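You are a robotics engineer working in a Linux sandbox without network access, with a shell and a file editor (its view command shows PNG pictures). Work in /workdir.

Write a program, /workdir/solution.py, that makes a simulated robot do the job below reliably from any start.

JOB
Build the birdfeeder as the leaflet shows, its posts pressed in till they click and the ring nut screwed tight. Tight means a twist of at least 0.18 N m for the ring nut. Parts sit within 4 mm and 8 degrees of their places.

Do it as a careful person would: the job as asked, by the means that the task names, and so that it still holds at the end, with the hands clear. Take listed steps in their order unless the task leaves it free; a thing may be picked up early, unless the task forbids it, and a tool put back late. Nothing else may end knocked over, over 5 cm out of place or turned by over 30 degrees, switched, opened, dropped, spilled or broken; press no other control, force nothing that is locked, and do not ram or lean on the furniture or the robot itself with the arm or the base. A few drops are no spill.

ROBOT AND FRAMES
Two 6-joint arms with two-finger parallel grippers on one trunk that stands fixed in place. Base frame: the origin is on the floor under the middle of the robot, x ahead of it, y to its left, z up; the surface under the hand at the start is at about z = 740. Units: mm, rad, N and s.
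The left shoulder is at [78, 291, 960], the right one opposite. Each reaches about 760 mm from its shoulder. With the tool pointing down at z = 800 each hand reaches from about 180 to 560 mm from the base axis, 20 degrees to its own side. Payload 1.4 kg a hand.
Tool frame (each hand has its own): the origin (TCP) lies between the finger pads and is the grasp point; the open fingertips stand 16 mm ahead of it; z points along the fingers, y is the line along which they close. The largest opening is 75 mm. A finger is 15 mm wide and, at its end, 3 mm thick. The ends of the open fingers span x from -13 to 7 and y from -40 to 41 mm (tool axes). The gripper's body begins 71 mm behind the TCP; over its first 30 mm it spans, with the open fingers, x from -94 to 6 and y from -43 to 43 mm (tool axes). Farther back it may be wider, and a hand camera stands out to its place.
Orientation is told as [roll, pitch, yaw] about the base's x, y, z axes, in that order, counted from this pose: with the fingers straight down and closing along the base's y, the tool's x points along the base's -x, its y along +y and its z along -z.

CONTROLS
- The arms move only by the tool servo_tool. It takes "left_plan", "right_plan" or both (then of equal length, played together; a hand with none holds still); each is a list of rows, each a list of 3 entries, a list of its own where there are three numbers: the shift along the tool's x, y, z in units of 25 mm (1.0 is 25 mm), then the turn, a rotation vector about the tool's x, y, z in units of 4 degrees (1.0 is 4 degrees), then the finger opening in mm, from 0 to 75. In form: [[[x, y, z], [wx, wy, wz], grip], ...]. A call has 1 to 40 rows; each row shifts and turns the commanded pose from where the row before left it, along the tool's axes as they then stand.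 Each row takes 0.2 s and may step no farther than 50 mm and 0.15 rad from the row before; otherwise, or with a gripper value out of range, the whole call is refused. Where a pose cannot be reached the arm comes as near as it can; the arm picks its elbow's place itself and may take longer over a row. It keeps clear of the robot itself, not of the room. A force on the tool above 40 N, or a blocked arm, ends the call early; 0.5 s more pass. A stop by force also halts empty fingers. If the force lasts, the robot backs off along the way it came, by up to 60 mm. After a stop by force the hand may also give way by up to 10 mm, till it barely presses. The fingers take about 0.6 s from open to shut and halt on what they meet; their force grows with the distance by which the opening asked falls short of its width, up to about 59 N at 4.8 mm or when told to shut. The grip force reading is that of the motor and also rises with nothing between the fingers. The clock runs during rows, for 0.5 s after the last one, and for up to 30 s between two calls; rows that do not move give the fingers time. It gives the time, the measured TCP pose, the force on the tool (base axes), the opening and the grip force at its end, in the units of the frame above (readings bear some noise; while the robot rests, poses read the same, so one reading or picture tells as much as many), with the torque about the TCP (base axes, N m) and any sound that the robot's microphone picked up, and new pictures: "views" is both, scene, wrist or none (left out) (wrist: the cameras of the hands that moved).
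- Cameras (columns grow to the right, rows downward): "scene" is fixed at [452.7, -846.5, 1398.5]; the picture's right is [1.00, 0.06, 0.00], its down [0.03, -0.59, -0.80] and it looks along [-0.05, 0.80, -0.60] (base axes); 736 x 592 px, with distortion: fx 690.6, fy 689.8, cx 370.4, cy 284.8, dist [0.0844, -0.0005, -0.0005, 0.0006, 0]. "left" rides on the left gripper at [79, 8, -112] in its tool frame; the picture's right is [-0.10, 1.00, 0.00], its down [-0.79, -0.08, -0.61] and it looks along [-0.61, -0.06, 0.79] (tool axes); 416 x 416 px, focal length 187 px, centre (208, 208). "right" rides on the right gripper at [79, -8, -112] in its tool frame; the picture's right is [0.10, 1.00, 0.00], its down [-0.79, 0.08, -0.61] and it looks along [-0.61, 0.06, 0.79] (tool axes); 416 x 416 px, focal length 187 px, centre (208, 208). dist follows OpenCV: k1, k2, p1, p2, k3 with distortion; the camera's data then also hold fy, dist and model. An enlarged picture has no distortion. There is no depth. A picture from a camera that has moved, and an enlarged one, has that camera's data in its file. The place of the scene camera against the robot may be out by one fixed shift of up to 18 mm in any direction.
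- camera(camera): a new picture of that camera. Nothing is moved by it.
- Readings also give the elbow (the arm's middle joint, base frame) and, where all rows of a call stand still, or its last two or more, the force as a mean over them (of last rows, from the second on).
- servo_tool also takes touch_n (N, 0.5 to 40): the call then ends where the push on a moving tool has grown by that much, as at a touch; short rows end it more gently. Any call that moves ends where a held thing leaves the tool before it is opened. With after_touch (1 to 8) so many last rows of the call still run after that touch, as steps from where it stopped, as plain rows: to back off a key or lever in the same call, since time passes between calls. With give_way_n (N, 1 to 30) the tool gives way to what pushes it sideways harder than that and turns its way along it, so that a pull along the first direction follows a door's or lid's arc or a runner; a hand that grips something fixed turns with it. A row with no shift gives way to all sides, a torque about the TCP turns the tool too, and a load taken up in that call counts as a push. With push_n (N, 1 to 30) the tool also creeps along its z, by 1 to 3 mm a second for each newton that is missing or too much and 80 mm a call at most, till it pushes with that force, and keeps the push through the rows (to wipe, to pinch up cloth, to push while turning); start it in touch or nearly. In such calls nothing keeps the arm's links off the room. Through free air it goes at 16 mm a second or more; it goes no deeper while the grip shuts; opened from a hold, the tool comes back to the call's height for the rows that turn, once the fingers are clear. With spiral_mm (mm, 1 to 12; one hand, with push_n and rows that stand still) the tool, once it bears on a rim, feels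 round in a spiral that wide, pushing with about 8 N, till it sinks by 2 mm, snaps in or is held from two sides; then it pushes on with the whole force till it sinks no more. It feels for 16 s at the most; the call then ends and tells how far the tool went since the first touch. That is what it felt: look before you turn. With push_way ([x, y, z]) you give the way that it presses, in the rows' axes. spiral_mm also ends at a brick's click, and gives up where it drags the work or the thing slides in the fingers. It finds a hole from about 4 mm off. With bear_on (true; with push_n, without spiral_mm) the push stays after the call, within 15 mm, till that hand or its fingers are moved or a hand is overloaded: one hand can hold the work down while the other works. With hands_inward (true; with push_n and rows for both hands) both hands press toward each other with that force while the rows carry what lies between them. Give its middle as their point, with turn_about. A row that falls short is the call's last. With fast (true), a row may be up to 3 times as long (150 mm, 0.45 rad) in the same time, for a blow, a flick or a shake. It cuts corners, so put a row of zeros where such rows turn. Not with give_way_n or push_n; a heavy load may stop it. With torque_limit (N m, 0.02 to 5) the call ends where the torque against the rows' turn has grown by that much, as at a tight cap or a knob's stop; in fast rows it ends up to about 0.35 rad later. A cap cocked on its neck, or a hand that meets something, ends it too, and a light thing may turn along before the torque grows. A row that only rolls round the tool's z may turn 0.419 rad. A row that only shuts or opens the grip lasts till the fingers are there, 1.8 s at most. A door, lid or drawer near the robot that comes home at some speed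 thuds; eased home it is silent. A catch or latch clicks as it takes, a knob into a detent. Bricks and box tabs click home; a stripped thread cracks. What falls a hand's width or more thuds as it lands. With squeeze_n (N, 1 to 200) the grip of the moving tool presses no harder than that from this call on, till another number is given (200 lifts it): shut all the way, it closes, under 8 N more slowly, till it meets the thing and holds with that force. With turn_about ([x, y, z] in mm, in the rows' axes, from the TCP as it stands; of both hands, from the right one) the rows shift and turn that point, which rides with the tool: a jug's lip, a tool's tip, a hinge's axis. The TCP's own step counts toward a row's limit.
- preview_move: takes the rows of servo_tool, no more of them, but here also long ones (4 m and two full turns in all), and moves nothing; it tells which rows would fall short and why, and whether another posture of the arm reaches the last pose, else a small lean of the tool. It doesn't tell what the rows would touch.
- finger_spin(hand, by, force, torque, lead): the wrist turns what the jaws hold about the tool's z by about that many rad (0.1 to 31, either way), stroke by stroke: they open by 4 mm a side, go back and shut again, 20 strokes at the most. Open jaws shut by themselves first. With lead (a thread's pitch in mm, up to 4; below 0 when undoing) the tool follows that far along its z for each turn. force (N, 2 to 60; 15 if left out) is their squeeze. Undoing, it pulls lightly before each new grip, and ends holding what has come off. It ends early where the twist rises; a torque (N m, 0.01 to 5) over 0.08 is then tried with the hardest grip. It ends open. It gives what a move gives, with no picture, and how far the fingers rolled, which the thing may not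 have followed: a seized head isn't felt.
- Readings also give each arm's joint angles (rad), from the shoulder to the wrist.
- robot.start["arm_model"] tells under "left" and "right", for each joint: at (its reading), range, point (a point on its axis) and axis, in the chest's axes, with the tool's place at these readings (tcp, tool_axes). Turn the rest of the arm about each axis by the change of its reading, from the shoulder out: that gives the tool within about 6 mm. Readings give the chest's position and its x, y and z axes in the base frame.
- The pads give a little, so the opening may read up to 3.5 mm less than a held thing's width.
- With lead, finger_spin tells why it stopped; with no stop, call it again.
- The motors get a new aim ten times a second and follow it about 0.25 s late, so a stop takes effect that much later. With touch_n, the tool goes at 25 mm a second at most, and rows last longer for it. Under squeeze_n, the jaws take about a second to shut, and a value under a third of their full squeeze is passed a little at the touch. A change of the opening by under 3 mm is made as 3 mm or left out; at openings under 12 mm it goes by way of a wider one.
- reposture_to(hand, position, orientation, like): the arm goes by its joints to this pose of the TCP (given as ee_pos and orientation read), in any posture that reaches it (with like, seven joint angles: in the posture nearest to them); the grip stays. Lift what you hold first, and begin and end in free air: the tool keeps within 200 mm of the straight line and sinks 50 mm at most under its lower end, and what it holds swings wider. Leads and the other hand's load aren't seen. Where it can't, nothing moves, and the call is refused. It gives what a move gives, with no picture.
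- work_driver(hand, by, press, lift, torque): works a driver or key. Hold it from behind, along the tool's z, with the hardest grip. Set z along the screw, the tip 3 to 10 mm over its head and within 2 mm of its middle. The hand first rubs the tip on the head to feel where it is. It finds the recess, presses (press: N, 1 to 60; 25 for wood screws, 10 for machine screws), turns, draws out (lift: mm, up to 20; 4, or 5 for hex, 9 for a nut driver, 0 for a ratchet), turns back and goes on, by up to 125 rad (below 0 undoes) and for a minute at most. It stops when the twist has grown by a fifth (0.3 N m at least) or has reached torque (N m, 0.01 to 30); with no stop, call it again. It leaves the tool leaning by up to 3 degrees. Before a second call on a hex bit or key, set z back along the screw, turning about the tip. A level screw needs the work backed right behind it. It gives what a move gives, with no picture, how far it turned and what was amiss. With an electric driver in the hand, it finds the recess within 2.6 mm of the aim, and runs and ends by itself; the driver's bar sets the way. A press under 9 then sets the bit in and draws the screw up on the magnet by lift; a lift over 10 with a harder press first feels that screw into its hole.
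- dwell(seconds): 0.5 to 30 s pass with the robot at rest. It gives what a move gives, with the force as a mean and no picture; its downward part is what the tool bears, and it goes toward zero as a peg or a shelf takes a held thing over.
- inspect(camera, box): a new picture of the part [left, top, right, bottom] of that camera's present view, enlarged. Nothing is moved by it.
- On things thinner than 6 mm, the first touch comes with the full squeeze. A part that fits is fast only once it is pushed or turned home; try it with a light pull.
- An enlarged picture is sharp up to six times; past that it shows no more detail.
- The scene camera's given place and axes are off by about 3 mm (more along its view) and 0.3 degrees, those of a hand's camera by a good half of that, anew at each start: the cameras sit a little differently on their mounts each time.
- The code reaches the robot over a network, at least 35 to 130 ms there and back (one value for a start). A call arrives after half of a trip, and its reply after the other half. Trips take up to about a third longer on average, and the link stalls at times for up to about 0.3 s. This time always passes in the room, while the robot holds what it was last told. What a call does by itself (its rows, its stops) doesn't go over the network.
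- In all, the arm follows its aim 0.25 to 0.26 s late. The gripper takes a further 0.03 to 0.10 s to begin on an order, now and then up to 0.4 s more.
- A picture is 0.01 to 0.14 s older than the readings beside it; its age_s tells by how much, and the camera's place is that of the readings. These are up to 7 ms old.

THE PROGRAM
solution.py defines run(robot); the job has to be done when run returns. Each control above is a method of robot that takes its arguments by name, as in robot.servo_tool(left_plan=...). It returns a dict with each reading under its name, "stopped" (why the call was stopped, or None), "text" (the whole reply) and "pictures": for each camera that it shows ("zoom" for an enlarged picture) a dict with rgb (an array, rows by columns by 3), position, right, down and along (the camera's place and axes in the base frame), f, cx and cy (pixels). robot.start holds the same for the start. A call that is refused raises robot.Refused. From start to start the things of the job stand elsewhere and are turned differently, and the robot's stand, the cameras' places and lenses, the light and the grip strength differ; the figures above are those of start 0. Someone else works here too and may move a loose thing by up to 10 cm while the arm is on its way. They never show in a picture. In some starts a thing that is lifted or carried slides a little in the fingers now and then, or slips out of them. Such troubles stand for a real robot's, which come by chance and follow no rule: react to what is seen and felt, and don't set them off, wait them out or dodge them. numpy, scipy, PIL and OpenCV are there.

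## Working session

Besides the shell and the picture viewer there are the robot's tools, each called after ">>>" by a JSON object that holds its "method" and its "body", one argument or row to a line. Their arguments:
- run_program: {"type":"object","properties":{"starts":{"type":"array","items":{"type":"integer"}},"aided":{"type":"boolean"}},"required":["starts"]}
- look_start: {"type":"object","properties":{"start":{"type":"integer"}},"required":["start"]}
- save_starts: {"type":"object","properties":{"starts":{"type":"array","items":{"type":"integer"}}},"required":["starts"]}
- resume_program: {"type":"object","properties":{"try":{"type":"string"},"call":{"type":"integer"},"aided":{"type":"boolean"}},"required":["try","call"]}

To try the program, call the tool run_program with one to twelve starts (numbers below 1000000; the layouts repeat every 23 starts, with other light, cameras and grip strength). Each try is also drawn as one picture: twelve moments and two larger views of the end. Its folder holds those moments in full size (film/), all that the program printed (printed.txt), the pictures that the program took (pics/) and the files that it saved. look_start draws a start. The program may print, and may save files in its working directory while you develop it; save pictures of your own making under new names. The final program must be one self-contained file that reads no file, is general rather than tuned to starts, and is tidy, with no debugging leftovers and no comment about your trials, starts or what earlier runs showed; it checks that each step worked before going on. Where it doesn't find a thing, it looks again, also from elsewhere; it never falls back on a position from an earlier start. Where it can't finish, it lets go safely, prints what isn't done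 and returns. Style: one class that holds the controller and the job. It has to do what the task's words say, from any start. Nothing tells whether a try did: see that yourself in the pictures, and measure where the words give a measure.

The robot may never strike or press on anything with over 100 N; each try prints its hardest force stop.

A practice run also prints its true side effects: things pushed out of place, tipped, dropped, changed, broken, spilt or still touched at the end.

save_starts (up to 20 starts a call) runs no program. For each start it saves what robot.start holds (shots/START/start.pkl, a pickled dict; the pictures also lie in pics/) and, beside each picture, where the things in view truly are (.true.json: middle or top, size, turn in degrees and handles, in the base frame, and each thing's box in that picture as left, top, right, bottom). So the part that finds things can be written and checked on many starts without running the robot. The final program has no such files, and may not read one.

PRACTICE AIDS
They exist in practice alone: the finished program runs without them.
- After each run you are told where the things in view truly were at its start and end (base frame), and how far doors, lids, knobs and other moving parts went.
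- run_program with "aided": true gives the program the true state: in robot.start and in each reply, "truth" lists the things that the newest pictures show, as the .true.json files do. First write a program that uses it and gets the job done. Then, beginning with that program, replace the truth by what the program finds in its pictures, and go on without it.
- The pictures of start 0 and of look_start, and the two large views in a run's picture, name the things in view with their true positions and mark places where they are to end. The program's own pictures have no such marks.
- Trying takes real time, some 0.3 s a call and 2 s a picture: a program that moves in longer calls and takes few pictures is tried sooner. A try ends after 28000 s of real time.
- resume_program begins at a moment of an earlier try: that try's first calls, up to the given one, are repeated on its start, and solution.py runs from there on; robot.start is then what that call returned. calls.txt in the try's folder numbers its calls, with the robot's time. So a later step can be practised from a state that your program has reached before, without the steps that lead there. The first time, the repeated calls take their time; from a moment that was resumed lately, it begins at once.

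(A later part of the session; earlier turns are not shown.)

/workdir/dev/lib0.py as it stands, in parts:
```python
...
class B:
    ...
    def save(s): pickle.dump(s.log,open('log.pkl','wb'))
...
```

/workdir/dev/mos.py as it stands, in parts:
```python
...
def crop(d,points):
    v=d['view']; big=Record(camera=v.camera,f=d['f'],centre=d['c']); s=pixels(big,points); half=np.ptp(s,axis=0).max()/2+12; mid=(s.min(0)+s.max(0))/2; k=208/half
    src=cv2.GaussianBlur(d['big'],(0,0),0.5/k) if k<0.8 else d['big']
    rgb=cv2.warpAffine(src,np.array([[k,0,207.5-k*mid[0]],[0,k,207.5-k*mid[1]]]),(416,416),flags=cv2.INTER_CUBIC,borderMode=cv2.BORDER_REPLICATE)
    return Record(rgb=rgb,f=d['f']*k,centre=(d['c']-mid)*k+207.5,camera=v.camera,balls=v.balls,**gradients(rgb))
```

View /workdir/pics/a.png

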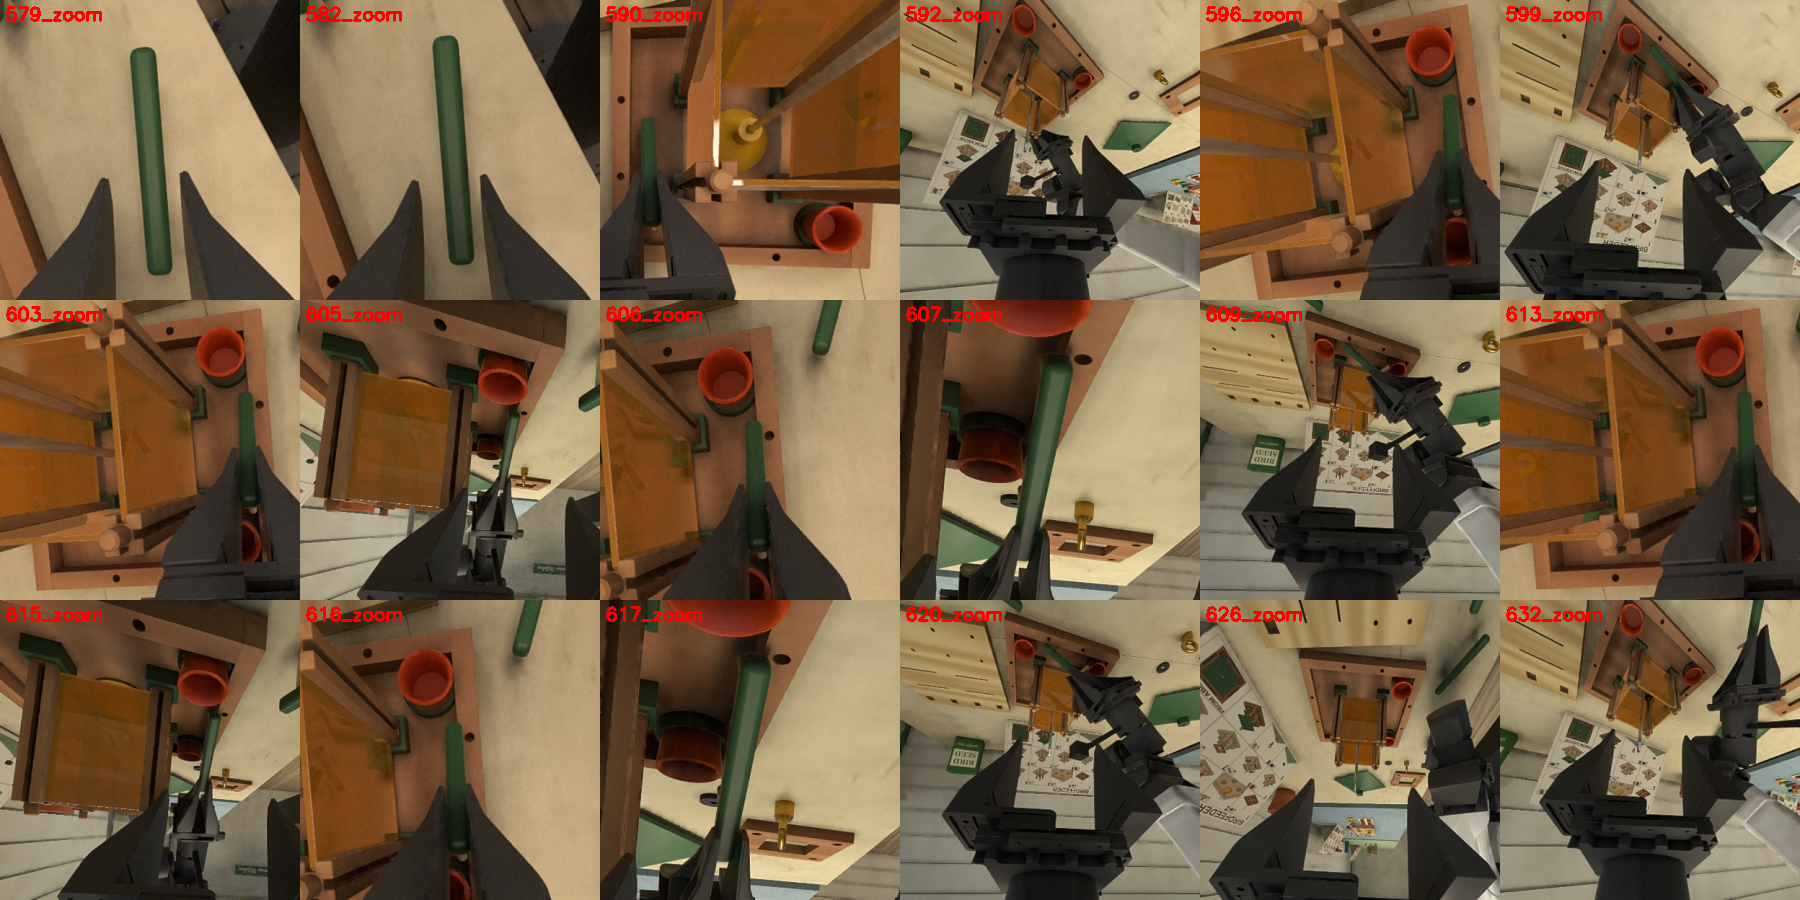

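```bash
cd /workdir && python3 - <<'E'
calls=[l.split() for l in open('/workdir/runs/082_start165/calls.txt') if l.split()[0].isdigit()]
out=[];t=0
for c in calls:
    d=float(c[1])-t; t=float(c[1])
    if int(c[0])%50==0: out.append('\n#%s'%c[0])
    out.append(c[3][0] if c[3]!='servo_tool' else ' %d'%round(d*10))
print(''.join(out))
E
sed -n '/def measure_load/,/def lookouts/p' src/f_job.py; sed -n 400,450p src/e_class.py
```

```text
 26i 34i 40ci 46 40c 46 51c 55 50c 60 32ci 34i 26i 55i 23i 18i 21i 28i 59 38i 87i 34i 46i 77i 68i 50i
#50 35 38i 23i 27i 38i 24i 37 26cii 28i 36i 21i 23c 28ci 28cii 32c 22c 31ciii 32c 26ci 25ci 44c
#100i 48ciii 32ci 38 50cii 55 34cii 41 39c 26ci 33ci 36 35i 11 8i 9 9 9 10 14 10 44i 47iii 27ii 9
#150ii 16ii 11 89 10 10 45ii 47 20ii 52 32i 9 8i 13 8 8 11 10 14 10 59i 36iii 28ii 10ii 15ii 13 10 12 12 12 12
#200 22 17 10 12 67 40i 12 8i 15i 14 8 8 10 10 14 10 76i 50iii 10ii 13ii 12 9 12 14 12 14 14 10 14 54 55i 13 8i 19i 15 8
#250 8 10 11 14 10 83i 47iii 28ii 9ii 12 10 12 12 12 17 10 12 46 26i 9 8i 13 8 7 10 10 17 10 31i 42iii 10ii 9ii
#300 15ii 19ii 12 10 12 11 14 19 9 15 63 52i 13 8i 10 8 10 10 14 10 42i 63iii 12ii 13ii 18ii 18ii 19ii 18 45 10
#350 10 28i 53 51i 11 8i 8 9 10 10 14 9 66i 39iii 12ii 12ii 18ii 17 45 10 10 28i 54 54i 9 8i 11 8 10 10 13 10 67i
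#400 49iii 13ii 13ii 18ii 18 43 10 10 28ii 34 28i 9 8i 10 9 10 10 14 10 44i 28iii 29ii 13ii 18ii 18ii
#450 19ii 18 45 10 10 28ii 42 28i 10 9i 9 8 18 10 14 10 31i 38iii 23ii 10ii 15ii 15ii 11 10 10 14i 50 52i 15 7
#500i 9 18 10 14 10 33i 47iii 25ii 9ii 15ii 29ii 11 8 10 12i 79 79i 12 8i 10 8 10 10 14 10 62i 49iii 9ii
#550 9ii 10 13 14 10 14i 65 64i 10 8i 9 7 10 10 14 10 76i 45iii 9ii 9ii 15ii 11 10 15 10 13i 42 36i 11 7i 9 8
#600 9 10 14 10 38i 36iii 25ii 11ii 11 11 17 10 14i 37 38i 10 10i 9 8 9 10 15 9 40i 31iii 9ii 9ii 11 10 17 10
#650 14i 61 62i 11 9i 14i 9 8 10 9 14 10 53i 49iii 24 8ii 12ii 19ii 14 9 17 10 28i 50 42i 11 8i 10 8 10 10 14 9
#700 54 44iii 9ii 9ii 15 34 32 8 34 8 31 12 32 14 10 23i 47 42i 13 8i 9 10 10 14 10 55i 55iii 24ii 10ii 12 11 10
#750 9 14i 53 39i 11 8i 9 8 10 10 13 10 38 14 8 8 10 10 16 62i 11 8i 8 8 10 10 14 10 77i 58iii 11ii 11ii 15ii 11 12
#800 14ii 15 12 14ii 14 12 14ii 16ii 16ii 11 13 14ii 16ii 15ii 16ii 15ii 14 12 14ii 16ii 15ii 13 12 13
#850ii 16ii 17ii 13 12 14ii 16ii 12 8 10 10 12i 51 67i 14i 10 8 9 8 8 8 7 8 8 8 8 9 9 8 9 8 8 7 8 8 8 8 8
#900 9 8 8 7 8 8 63i 11 30 19 10 18i 11 30 21 12 18i 13 29 58 16 62i 13 37 59 14 61i 13 40 82 16 62i 13 37 58 17 63i 12 37 60 11 64i
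#950 12 36 58 18 62i 19 38 58 16 62i 14 36 78 15 62i 15 38 66 16 62i 17 38 57 12 62i 13 36 66 14 62i 15 36 57 20 62i 12 36 8 8 8 7 8 8
#1000 8 9 8 9 8 8 7 9 8 8 8 8 14 23 44i 21 34
    def measure_load(self, plan):
        """Finds how the load stands to its place. Each hand's camera tells what lies across its line of sight."""
        arm, thing, play = plan.arm, plan.thing, KINDS[plan.thing.kind].play
        own, tool, start = self.close_up(arm, plan), self.tool(arm), self.squared(plan, inv(thing.grip))
        base = self.fit_feeder(own, (2.5, 2.5, 2, 0.2, 0.2, 0.5), plan.mouth, 5)
        if base.quality < (0.45 if base.count >= 20 else 0.7) or base.count < 6 or thing.kind == 'roof':
            if base.seen > 80 and thing.kind != 'roof':
                raise RuntimeError('the feeder is not where it had been')
            base = fit([], SHAPES['base'], self.base.pose, (6, 6, 4, 0.5, 0.5, 0.5), anchor=plan.mouth)
        self.move(self.base, base.pose)
        spread, loose = (2.5, 0.3, 2.5, play, 2, play), (5, 5, 5, 1 + play, 3, 1 + play)
        held = self.fit_load(plan, own, start, spread, plan.usual[0], CLOSE if plan.gauged else NEAR)
        if plan.eye is None:
            if not plan.gauged or norm(gap(start, held.pose)[:3]) > 4:
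                self.note_grip(plan, inv(held.pose))
            plan.usual[0] = max(held.quality, 0.7)
            return
        side, placing = self.side_view(plan)
        seen = self.fit_load(plan, side, start if plan.gauged else self.squared(plan, held.pose), loose, plan.usual[1])
        if not seen.count and (not held.count or not base.count):
            raise RuntimeError('the %s cannot be seen in the hand' % thing.kind)
        foot = (tool @ held.pose)[:3, 3]
        bias = np.diag(np.r_[[0.3] * 3, radians([play] * 3)] ** 2)
        of_base, of_eye = doubt_at(base, foot), doubt_at(placing, foot) + depth_doubt(side, foot, 3) + bias

        def joint(near, far):
            of_load, miss = (doubt_at(near, foot, tool) + depth_doubt(own, foot, 1.5),
                             gap(tool @ near.pose, tool @ far.pose))
            pull = np.linalg.solve(of_base + of_load + of_eye + doubt_at(far, foot, tool), miss) * bool(far.count)
            return Record(base=nudged(base.pose, -of_base @ pull, foot),
                          load=nudged(tool @ near.pose, of_load @ pull, foot),
                          value=(1.3 * worth(near) / (worth(held) + 1) + worth(far) / (worth(seen) + 1)
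                                 - pull @ miss / 30),
                          discord=pull @ miss, qualities=[max(near.quality, 0.7), max(far.quality, 0.7)])

        options = [joint(held, seen)]
        if options[0].discord > 8:
            ray = unit(held.pose[:3, 3] - arm.mount[:3, 3])
            options += [joint(self.fit_load(plan, own, self.squared(plan, pose), spread, 0, CLOSE), seen)
                        for pose in (start, seen.pose, inv(tool) @ options[0].load)]
            options += [joint(held, self.fit_load(plan, side, shift(*ray * depth) @ held.pose, loose, 0, CLOSE))
                        for depth in range(-6, 7, 2)]
        best = max(options, key=lambda option: option.value)
        self.move(self.base, best.base)
        self.note_grip(plan, inv(best.load) @ tool)
        plan.gauged, plan.usual = True, best.qualities
        if norm((thing.grip - plan.grip)[:3, 3]) > 20:
            raise RuntimeError('the %s cannot be seen in the hand' % thing.kind)

    def lookouts(self, plan, height):
        found = fit([view], fingers_shape(self.width(arm)), np.eye(4), (3, 3, 3, 0.15, 0.15, 0.15),
                    search=14, anchor=np.zeros(3), reaches=FAR)
        if found.quality > 0.75:
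            arm.mount = arm.first_mount = inv(found.pose) @ arm.mount
        return found.quality > 0.75

    def calibrate(self, arm, landmark, count):
        """Finds how the arm truly stands against its readings, from views of a thing on the table."""
        self.park(self.other(arm))
        shape = SHAPES[landmark.kind]
        sightings, tried = [], [self.joints(arm)]
        while len(sightings) < count and len(tried) < 3 * count:
            middle = carry(landmark.pose, (*shape.middle[:2], 20))
            tools = self.gazes(arm, middle, (250, 300, 360), range(-10, 60, 15))
            if not len(tools):
                break
            joints = joints_for(arm.model, tools)
            novelty = norm((joints[:, None] - tried) * (1, 1, 1, 1, 1, 0.5), axis=2).min(1)
            choice = (novelty - np.linspace(0, 0.3, len(tools))).argmax() if len(tried) > 1 else 0
            self.travel(arm, tools[choice])
            tried.append(joints[choice])
            view = self.look_at(arm, landmark.kind, [landmark.pose], 15 if sightings or arm.sightings else 40)
            found = locate([view], shape, landmark.pose, (20, 20, 20, 4, 4, 4), self.standing(landmark), shape.middle,
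                           15 if sightings else 50, 0.7)
            if found.quality < 0.5:
                self.refind(landmark, arm)
            if found.quality < 0.7 or found.count < len(shape.edges) / 3:
                continue
            spread = 0.5 if landmark is self.base else 1.2
            sightings.append((self.joints(arm), inv(view.camera) @ found.pose, len(arm.sightings), spread))
            model, mount, misses = calibration(arm.side, arm.first_mount, arm.sightings + sightings, self.datum)
            if misses[len(arm.sightings):].max() > 4.5 * spread:
                sightings = []
                self.move(landmark, level(found.pose))
            else:
                arm.model, arm.mount = model, mount
                self.move(landmark, level(self.tool(arm) @ mount @ sightings[-1][1]))
        arm.sightings += sightings
        return len(sightings) == count

    def refind(self, thing, arm):
        """Looks for a thing that isn't where it was."""
        thing.lost = True
        self.scan(arm, [thing.kind])
        if not self.search([thing.kind], thing.pose[:2, 3]):
            raise RuntimeError('the %s cannot be found' % thing.kind)

    def strayed(self, thing):
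        """Looks all over the table for a thing that can't be made out in its place. Returns whether it lies there."""
        thing.lost = True
        try:
```

```bash
cd /workdir; cmp solution.py dev/solution081.py && echo same; wc -l solution.py; ls; ls -d *082* */*082* 2>/dev/null | head
```

```text
same
2401 solution.py
__pycache__
build.sh
dev
feas.sh
idst.py
mm.py
mont.py
mv.py
pics
resume.txt
runs
sc.py
shots
sl.sh
sm.py
solution.py
src
start0
sv.py
top.sh
runs/082_start134
runs/082_start135
runs/082_start137
runs/082_start149
runs/082_start150
runs/082_start153
runs/082_start156
runs/082_start162
runs/082_start163
runs/082_start165
```

```bash
cd /workdir; ls -d runs/082_*; ls runs/082_start134; ls runs/082_start134/film; for d in runs/082_*; do echo "== $d"; tail -n 12 $d/printed.txt; done
```

```text
runs/082_start134
runs/082_start135
runs/082_start137
runs/082_start149
runs/082_start150
runs/082_start153
runs/082_start156
runs/082_start162
runs/082_start163
runs/082_start165
runs/082_start169
runs/082_start178
calls.txt
film
film.png
pics
printed.txt
solution.py
00_0s.png
01_38s.png
02_95s.png
03_147s.png
04_214s.png
05_340s.png
06_473s.png
07_727s.png
08_851s.png
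09_997s.png
10_1239s.png
11_1403s.png
== runs/082_start134
The birdfeeder is built.
== runs/082_start135
Setback: the perch has swung in the hand.
The birdfeeder is built.
== runs/082_start137
The birdfeeder is built.
== runs/082_start149
Setback: the cone was not where it had been.
The birdfeeder is built.
== runs/082_start150
Setback: the nut did not come up with the hand.
The birdfeeder is built.
== runs/082_start153
Setback: the post does not go in.
The birdfeeder is built.
== runs/082_start156
Setback: the cup does not sit well.
Setback: the cup does not sit well.
Setback: the left arm was stopped on its way.
Setback: the roof does not sit well.
Setback: the roof did not come up with the hand.
The birdfeeder is built.
== runs/082_start162
The birdfeeder is built.
== runs/082_start163
Setback: the base was not where it had been.
Setback: the base was not where it had been.
Setback: the perch was not gripped well.
Setback: the perch was not gripped well.
The birdfeeder is built.
== runs/082_start165
The birdfeeder is built.
== runs/082_start169
Setback: the base was not where it had been.
Setback: the base was not where it had been.
Setback: the perch has swung in the hand.
Setback: the perch has swung in the hand.
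Setback: the left hand is held back.
Setback: the left hand is held back.
Setback: the left hand is held back.
Setback: the left hand is held back.
Setback: the left hand is held back.
Setback: the left hand is held back.
Not done: 4 of the parts "perch" not put in; 1 of the parts "frame" not put in; 1 of the parts "roof" not put in; 1 of the parts "washer" not put in; 1 of the parts "nut" not put in; the ring nut is not screwed tight.
== runs/082_start178
The birdfeeder is built.
```

```bash
cd /workdir; python3 -c "
from PIL import Image
import glob
for d in sorted(glob.glob('runs/082_*'))[:1]:
    im=Image.open(d+'/film.png'); print(im.size)
    print([Image.open(f).size for f in sorted(glob.glob(d+'/film/*'))][-1])
"
```

```text
(1280, 1000)
(640, 400)
```

View /workdir/runs/082_start134/film.png

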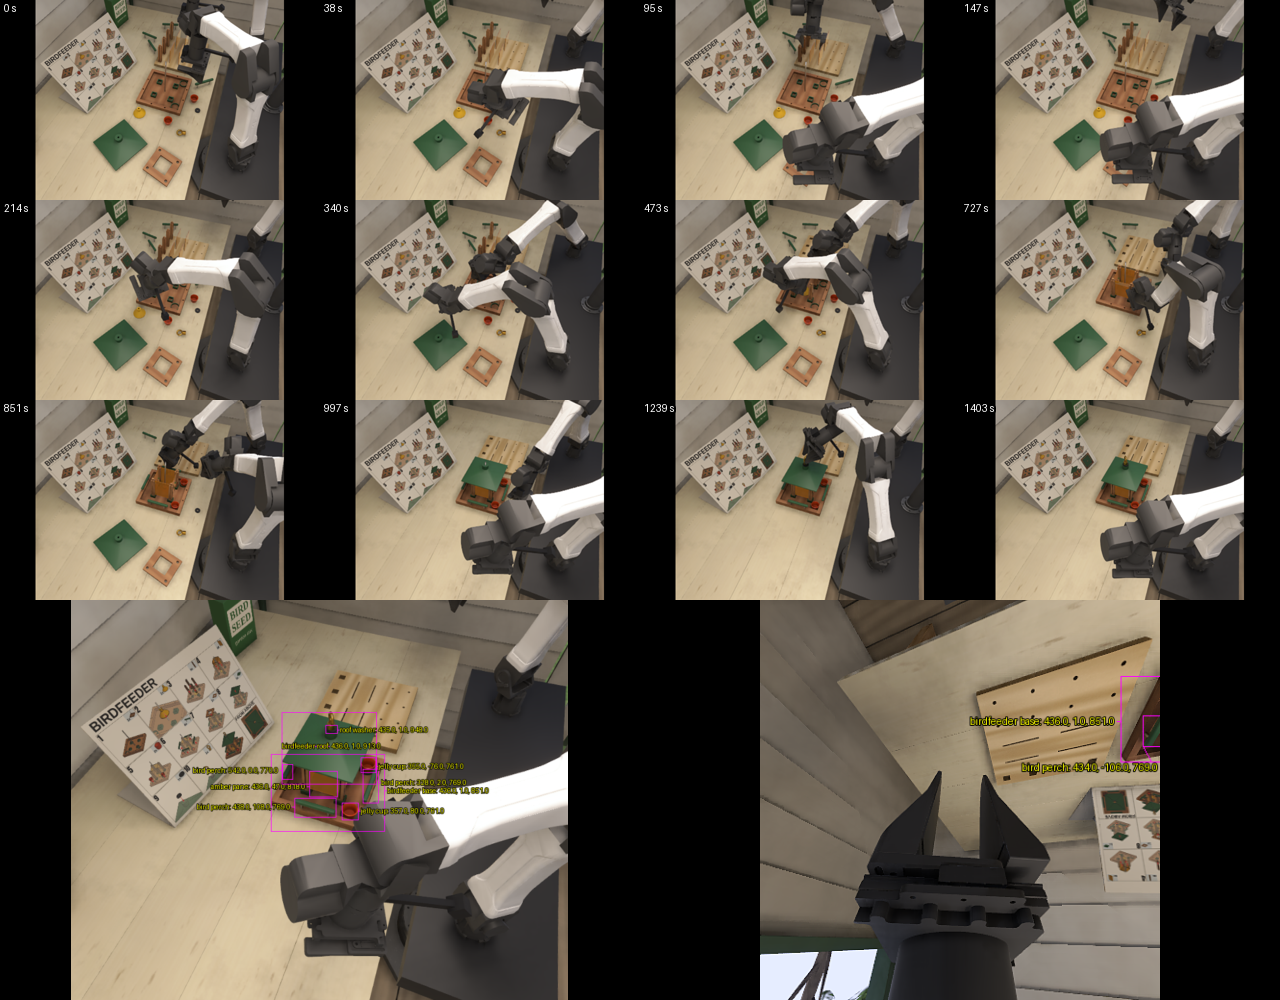

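```bash
cd /workdir; python3 -c "
from PIL import Image, ImageDraw
import glob
ds=sorted(glob.glob('runs/082_*'))
W=Image.new('RGB',(4*450,3*450))
for i,d in enumerate(ds):
    f=sorted(glob.glob(d+'/film/*'))[-1]
    im=Image.open(f).convert('RGB').crop((170,20,470,320)).resize((450,450),Image.LANCZOS)
    ImageDraw.Draw(im).text((5,5),d[-3:],fill=(255,255,0))
    W.paste(im,((i%4)*450,(i//4)*450))
W.save('pics/end082.png')
"
```

```text
(no output)
```

View /workdir/pics/end082.png

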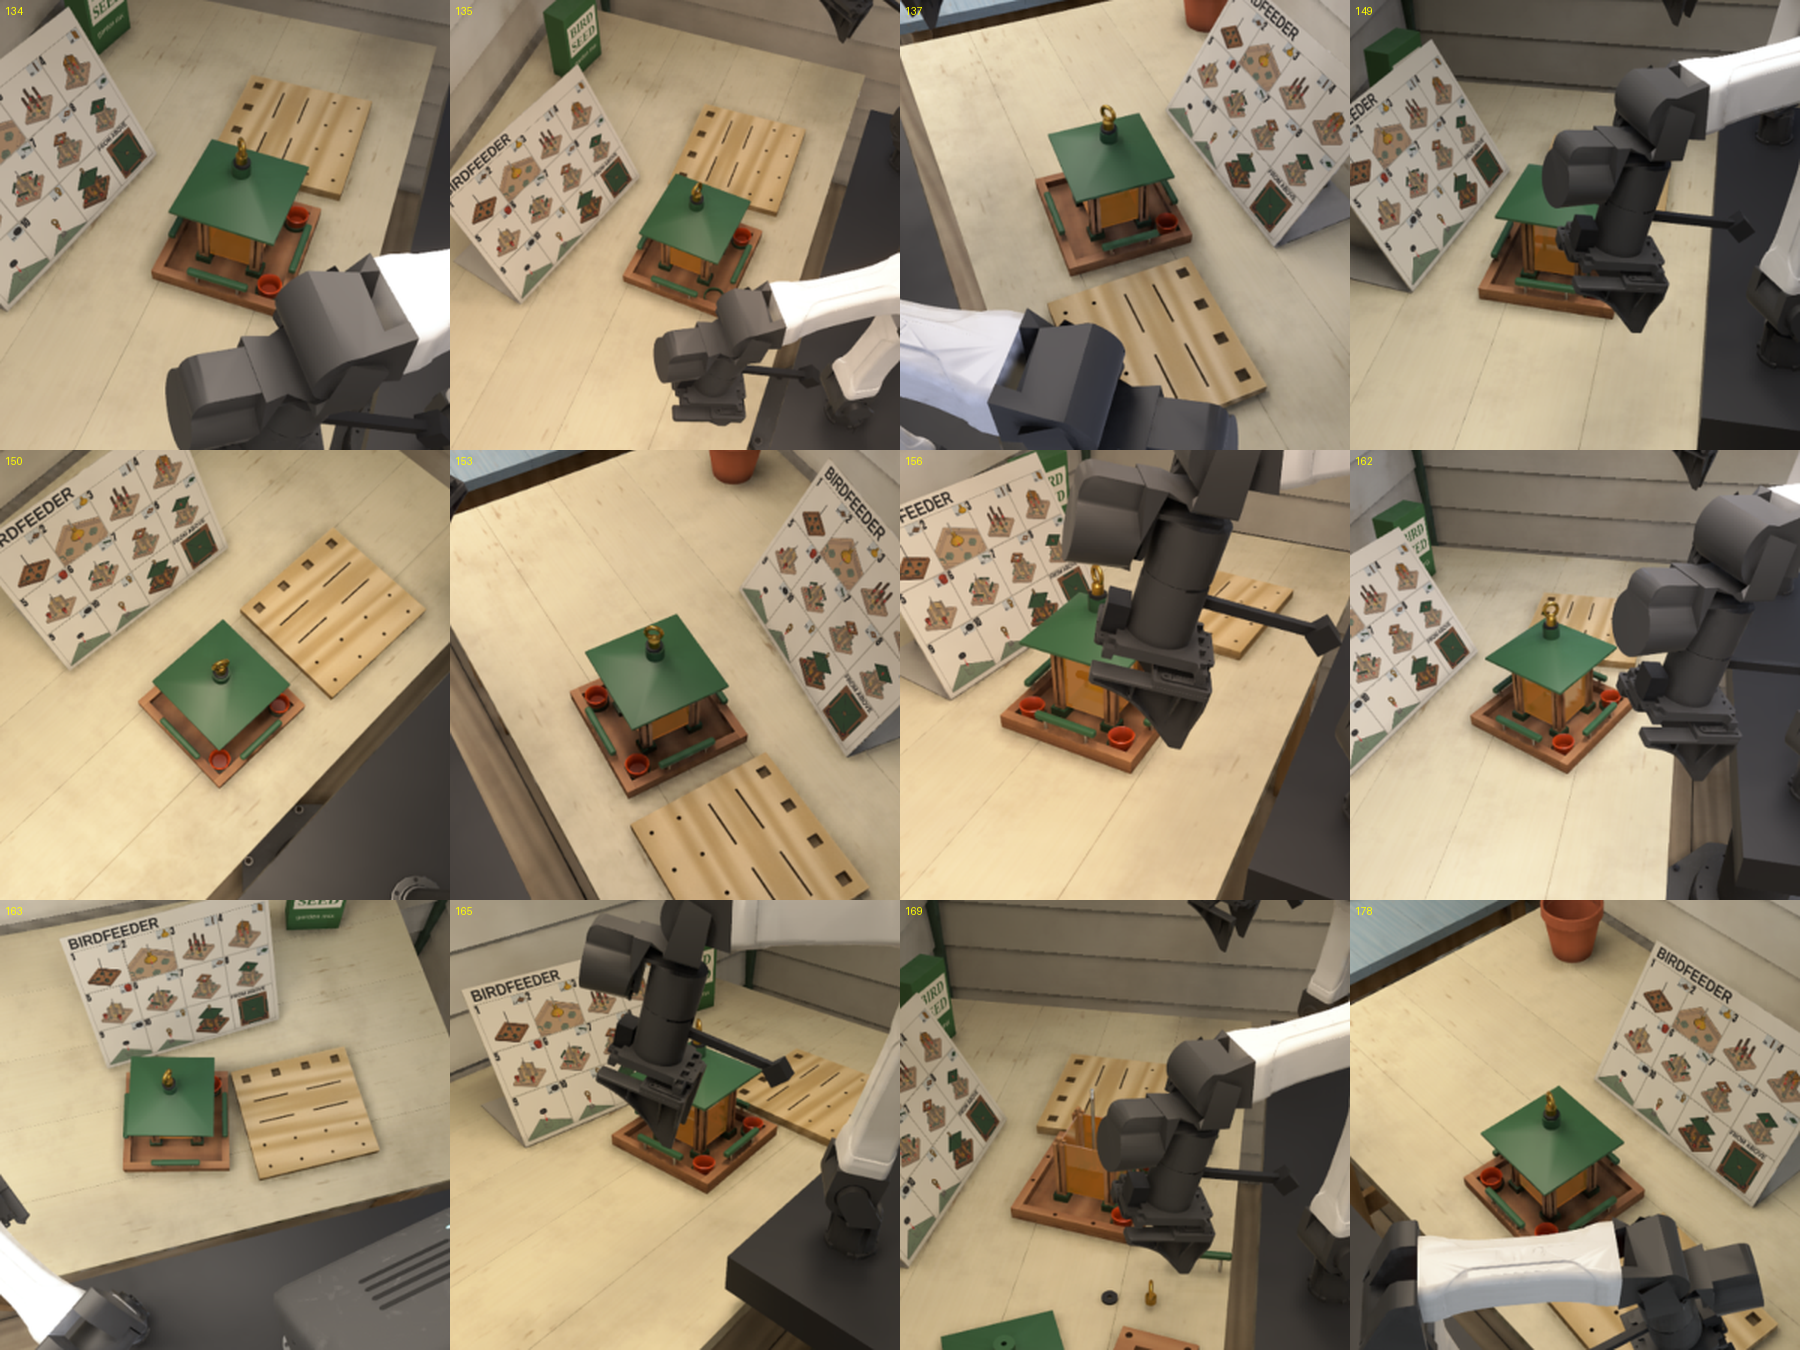

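```bash
cd /workdir; python3 -c "
from PIL import Image, ImageDraw
import glob
d='runs/082_start135'
fs=sorted(glob.glob(d+'/film/*'))
W=Image.new('RGB',(1600,800))
for i,f in enumerate([fs[0],fs[-1]]):
    im=Image.open(f).convert('RGB').crop((200,60,460,320)).resize((800,800),Image.LANCZOS)
    W.paste(im,(i*800,0))
W.save('pics/a.png')
"; ls runs/082_start135/pics | wc -l
```

```text
732
```

View /workdir/pics/a.png

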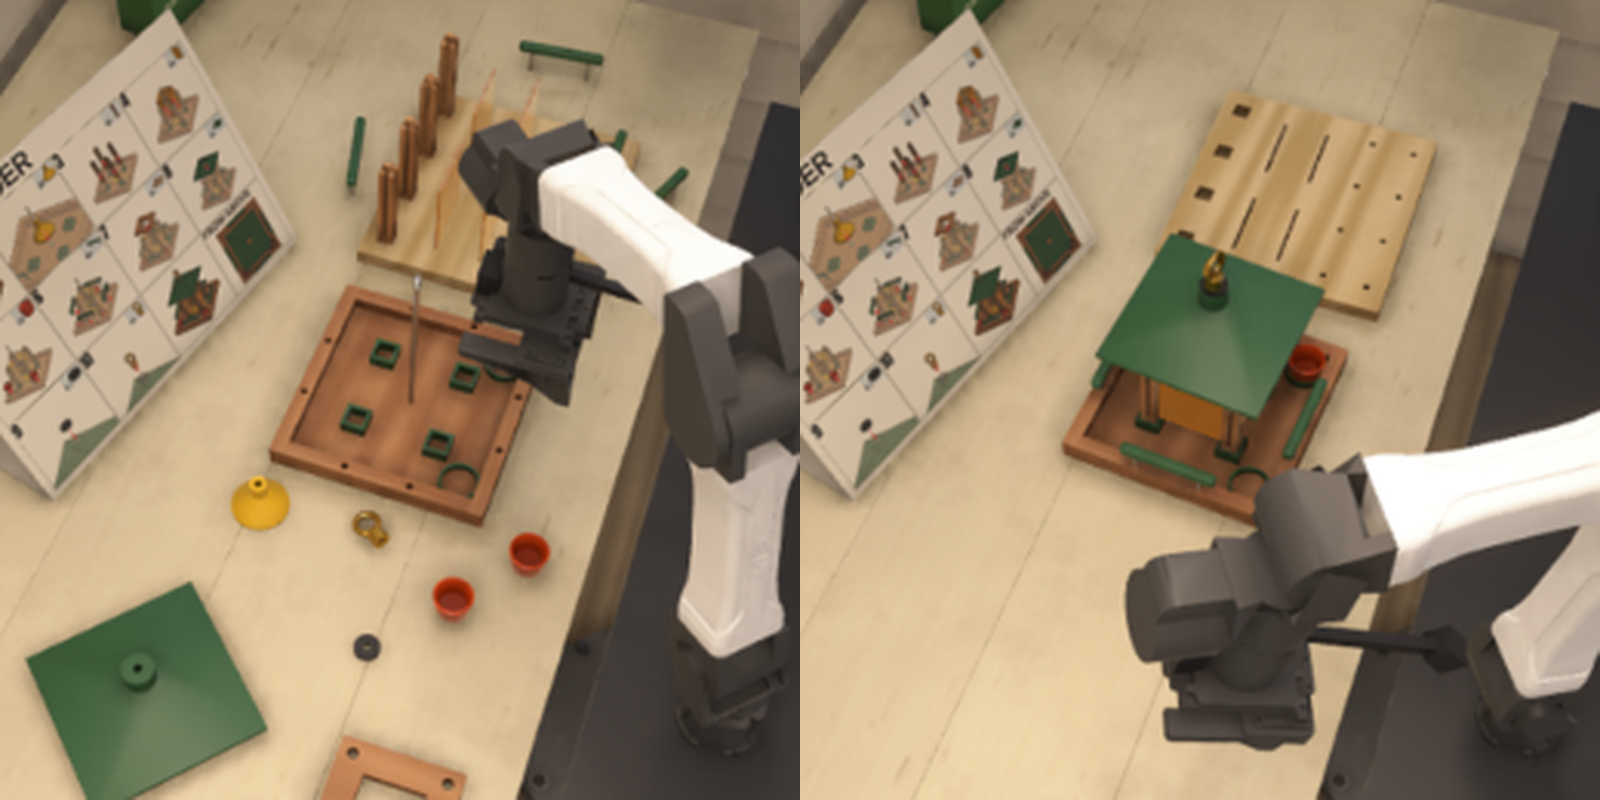

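View /workdir/runs/082_start135/film.png

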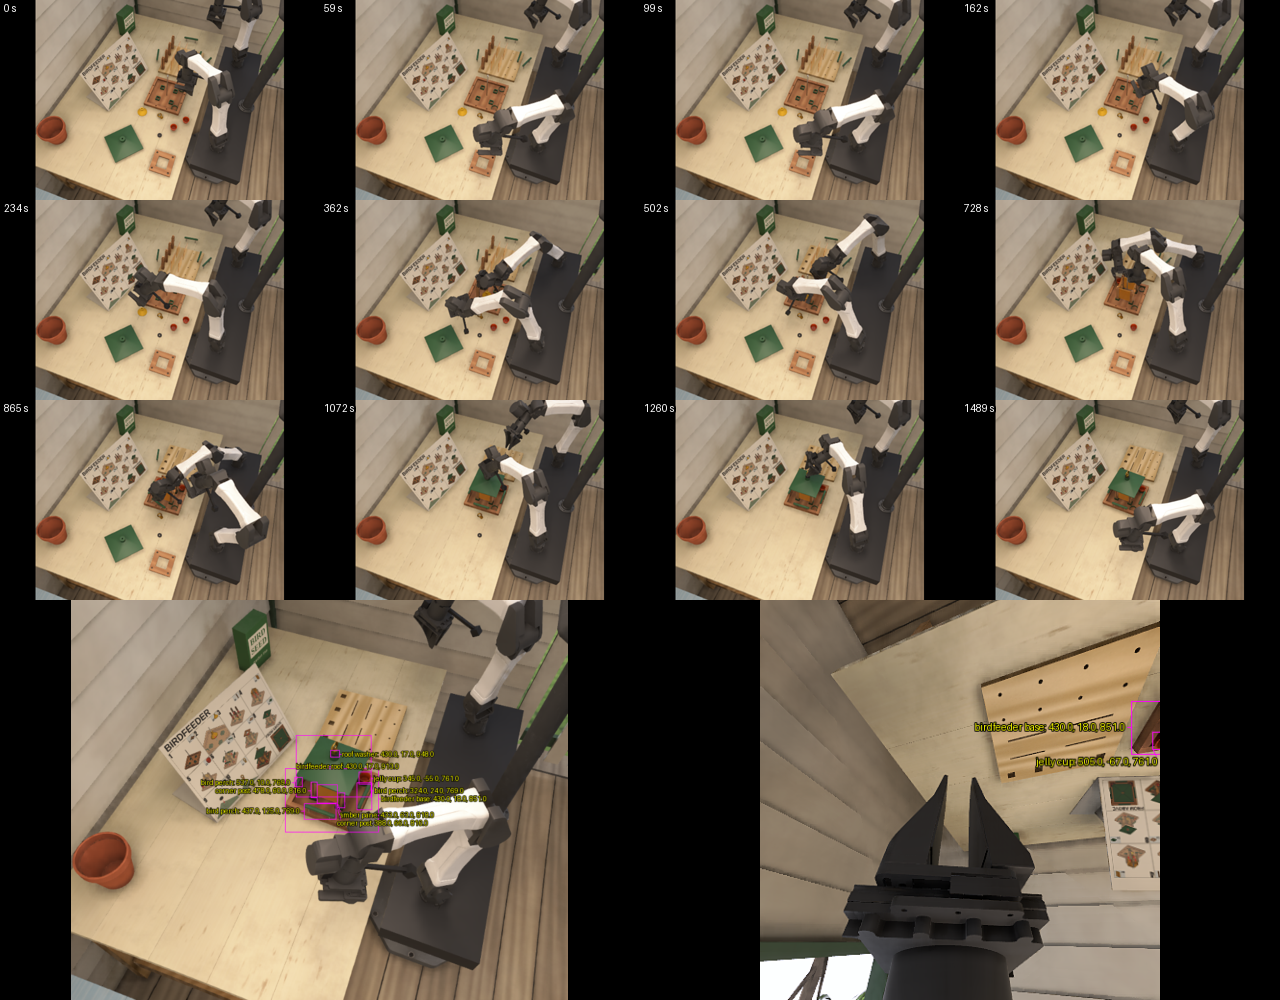

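```bash
cd /workdir; grep -n -i "ring\b\|rings\|seat\|cup" solution.py | head -100; ls src; wc -l src/*
```

```text
366:def cup_shape(foot=16.9, heel=1.2, rim=20, top=25.95, ridge=18.5, crest=27.05):
377:def nut_shape(eye=EYE, ring=11.7, wire=3.3):
380:        x, z = ring * cos(a), eye + ring * sin(a)
383:        z = eye + ring * sin(a)
384:        pieces += [block(ring * cos(a), 0, z - 2, z + 2, 2, wire - 0.5)]
408:    'perch': perch_shape(), 'frame': frame_shape(), 'roof': roof_shape(), 'nut': nut_shape(), 'cup': cup_shape(),
425:COUNTS = dict(base=1, rack=1, roof=1, frame=1, cone=1, cup=2, perch=4, washer=1, nut=1, post=4, pane=4)
426:PAINTED, SQUAT = ('cone', 'cup', 'perch', 'roof'), ('cone', 'cup')
756:                 perch=verdant, cup=binary_fill_holes(a > 0.48),
867:    """How a part is held, and the turns that leave it alike. Heights above its seat: where it meets
875:SEAT = Record(cone=FLOOR, post=FLOOR, pane=FLOOR + 15, cup=FLOOR, perch=FLOOR, frame=FLOOR + POST_SHOULDER,
877:WASHER_TOP = SEAT.washer + 5
878:ROD_END = shape_of(lathe(0, 0, SEAT.washer, ROD_TOP - 0.8, 2.72, 2.72, 30))
879:CROWN = joined(shape_of(lathe(0, 0, SEAT.washer, ROD_TOP, 2.72, 2.72, 14), circle(0, 0, ROD_TOP, 2.2, 8)),
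880:               (SHAPES['roof'], shift(z=SEAT.roof)))
881:CAPPED_CROWN = joined(CROWN, (SHAPES['washer'], shift(z=SEAT.washer)))
884:                    ROUND, ROD_TOP - SEAT.cone, drop=130),
887:                    QUARTERS, SOCKET_TOP - SEAT.post),
890:                    FLOOR + POST_TOP - SEAT.pane, drop=70, throat=14.5),
891:    'cup': kind_of([pinch((0, 0, 25), ROUND, 39, 9), pinch((0, 0, 25), ROUND, 39, 6, 2)],
892:                   ROUND, RING_TOP - SEAT.cup, RIM - SEAT.cup, throat=4.5, play=1.5),
898:                     HALVES, RIM - SEAT.perch),
901:                     QUARTERS, POST_TOP - POST_SHOULDER, ROD_TOP - SEAT.frame),
902:    'roof': kind_of([pinch((0, 0, 56.5), ROUND, 29, 9)], QUARTERS, ROD_TOP - SEAT.roof, throat=12, play=3),
903:    'washer': kind_of([pinch((0, 0, 2.5), ROUND, 26, 2.5)], ROUND, ROD_TOP - SEAT.washer),
910:                   ROUND, ROD_TOP - SEAT.nut, throat=3, play=1.5, berth=STROKE_OPENING),
914:def seats(kind):
919:              'cup': [shift(79 * k, -79) for k in SIGNS]}.get(kind, [np.eye(4)])
920:    return [place @ shift(z=getattr(SEAT, kind)) for place in places]
1008:    The goals are the seats of a kind of part, or else places on the table."""
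1028:    """The worth of the best clockwise stroke round the ring of the nut on the rod, and its tool poses from
1161:        """For each seat for this kind of part that is still empty, the poses in which a part fits it."""
1163:        return [seat @ KINDS[kind].turns for seat in seats(kind)
1164:                if all(norm((self.base.pose @ seat)[:2, 3] - spot) > 10 for spot in taken)]
1167:        """By how much the feeder should come nearer for its empty seats to be within reach."""
1361:        """Brings the empty hand to look at a point, from one of so many poses. Returns whether it can."""
1584:    # ------------------------------------------------------------ measuring parts
1763:        """Brings the other hand to the first of the poses from which it can make out the base."""
1779:        """The best way to take one of the things and to bring it to one of the places in the base's frame."""
1823:        """Poses to which an arm may bring the thing so that it can be taken on to one of the places, and how well.
1845:        """Brings the open fingers round the thing. Returns the pose that they were meant to reach."""
1874:        self.set_fingers(arm, 0, 12 if thing.kind == 'cup' else 200)
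1917:        """Brings the load over its guide, and the other hand to where it sees both from the side."""
1942:        """Brings the load, by sight, to just above the mouth of its guide, or so far aside from it."""
1954:        """Whether the load's seat has taken hold of it: it has clicked, or doesn't follow a light pull."""
1965:        """Brings the load into the mouth of its guide. If it keeps meeting the edge, tries in a spiral round it."""
2025:        """Pictures of a part in its seat: from where the hands are, then from elsewhere."""
2077:        seat = np.array([0, 0, WASHER_TOP])
2079:                                    [seat + (30 * i, 30 * j, z) for i, j in CORNERS for z in (-40, 25)]))
2080:        found = self.fit_feeder(view, (4, 4, 2, 0.7, 0.7, 3), seat, 8)
2121:        along, unless the fingers miss the ring. After setbacks, a nut that may sit cocked is given a few light
2166:        """The best way to bring a thing to where it can be taken on to the places with more than the least merit.
2187:        """What to do next with a part of this kind. The far and the awkward seats are filled first, and a part
2188:        is kept back for a seat that it can only be taken to once the other parts are out of the way.
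2189:        A part that has fallen over goes first, while there is a choice of seats."""
2219:        """Chooses anew where the load is to go: to a seat if it is of this kind or, if that keeps failing,
2231:        """Brings the load into its seat; a cup needs no pushing. What slips out over its seat may fall into it."""
2236:            if kind != 'cup':
2303:        """Takes a part of this kind and brings it to its seat, or to where it can be taken better."""
2322:        """Fills all the seats for this kind of part."""
2323:        for _ in range(2 * len(seats(kind)) + 5):
2339:        """Lays down what a hand still holds, if need be right below it, and brings both hands clear."""
2353:        """Brings the hands into free air after a step has failed, and notes a load that is gone.
2392:            self.flaws.append('the ring nut is not screwed tight')
a_geom.py
b_models.py
c_vision.py
d_plan.py
e_class.py
f_job.py
g_nut.py
h_main.py
   198 src/a_geom.py
   287 src/b_models.py
   356 src/c_vision.py
   246 src/d_plan.py
   495 src/e_class.py
   488 src/f_job.py
    91 src/g_nut.py
   240 src/h_main.py
  2401 total
```

```bash
cd /workdir; python3 -c "
from PIL import Image, ImageDraw
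import glob
for run in ('081','082'):
    ds=sorted(glob.glob('runs/%s_*'%run))
    W=Image.new('RGB',(6*330,4*330))
    for i,d in enumerate(ds):
        fs=sorted(glob.glob(d+'/film/*'))
        for k,f in enumerate([fs[1],fs[-1]]):
            im=Image.open(f).convert('RGB').crop((240,90,405,255)).resize((330,330),Image.LANCZOS)
            ImageDraw.Draw(im).text((5,5),d.split('start')[-1],fill=(255,255,0))
            W.paste(im,(((i%3)*2+k)*330,(i//3)*330))
    W.save('pics/chk%s.png'%run)
"
```

```text
(no output)
```

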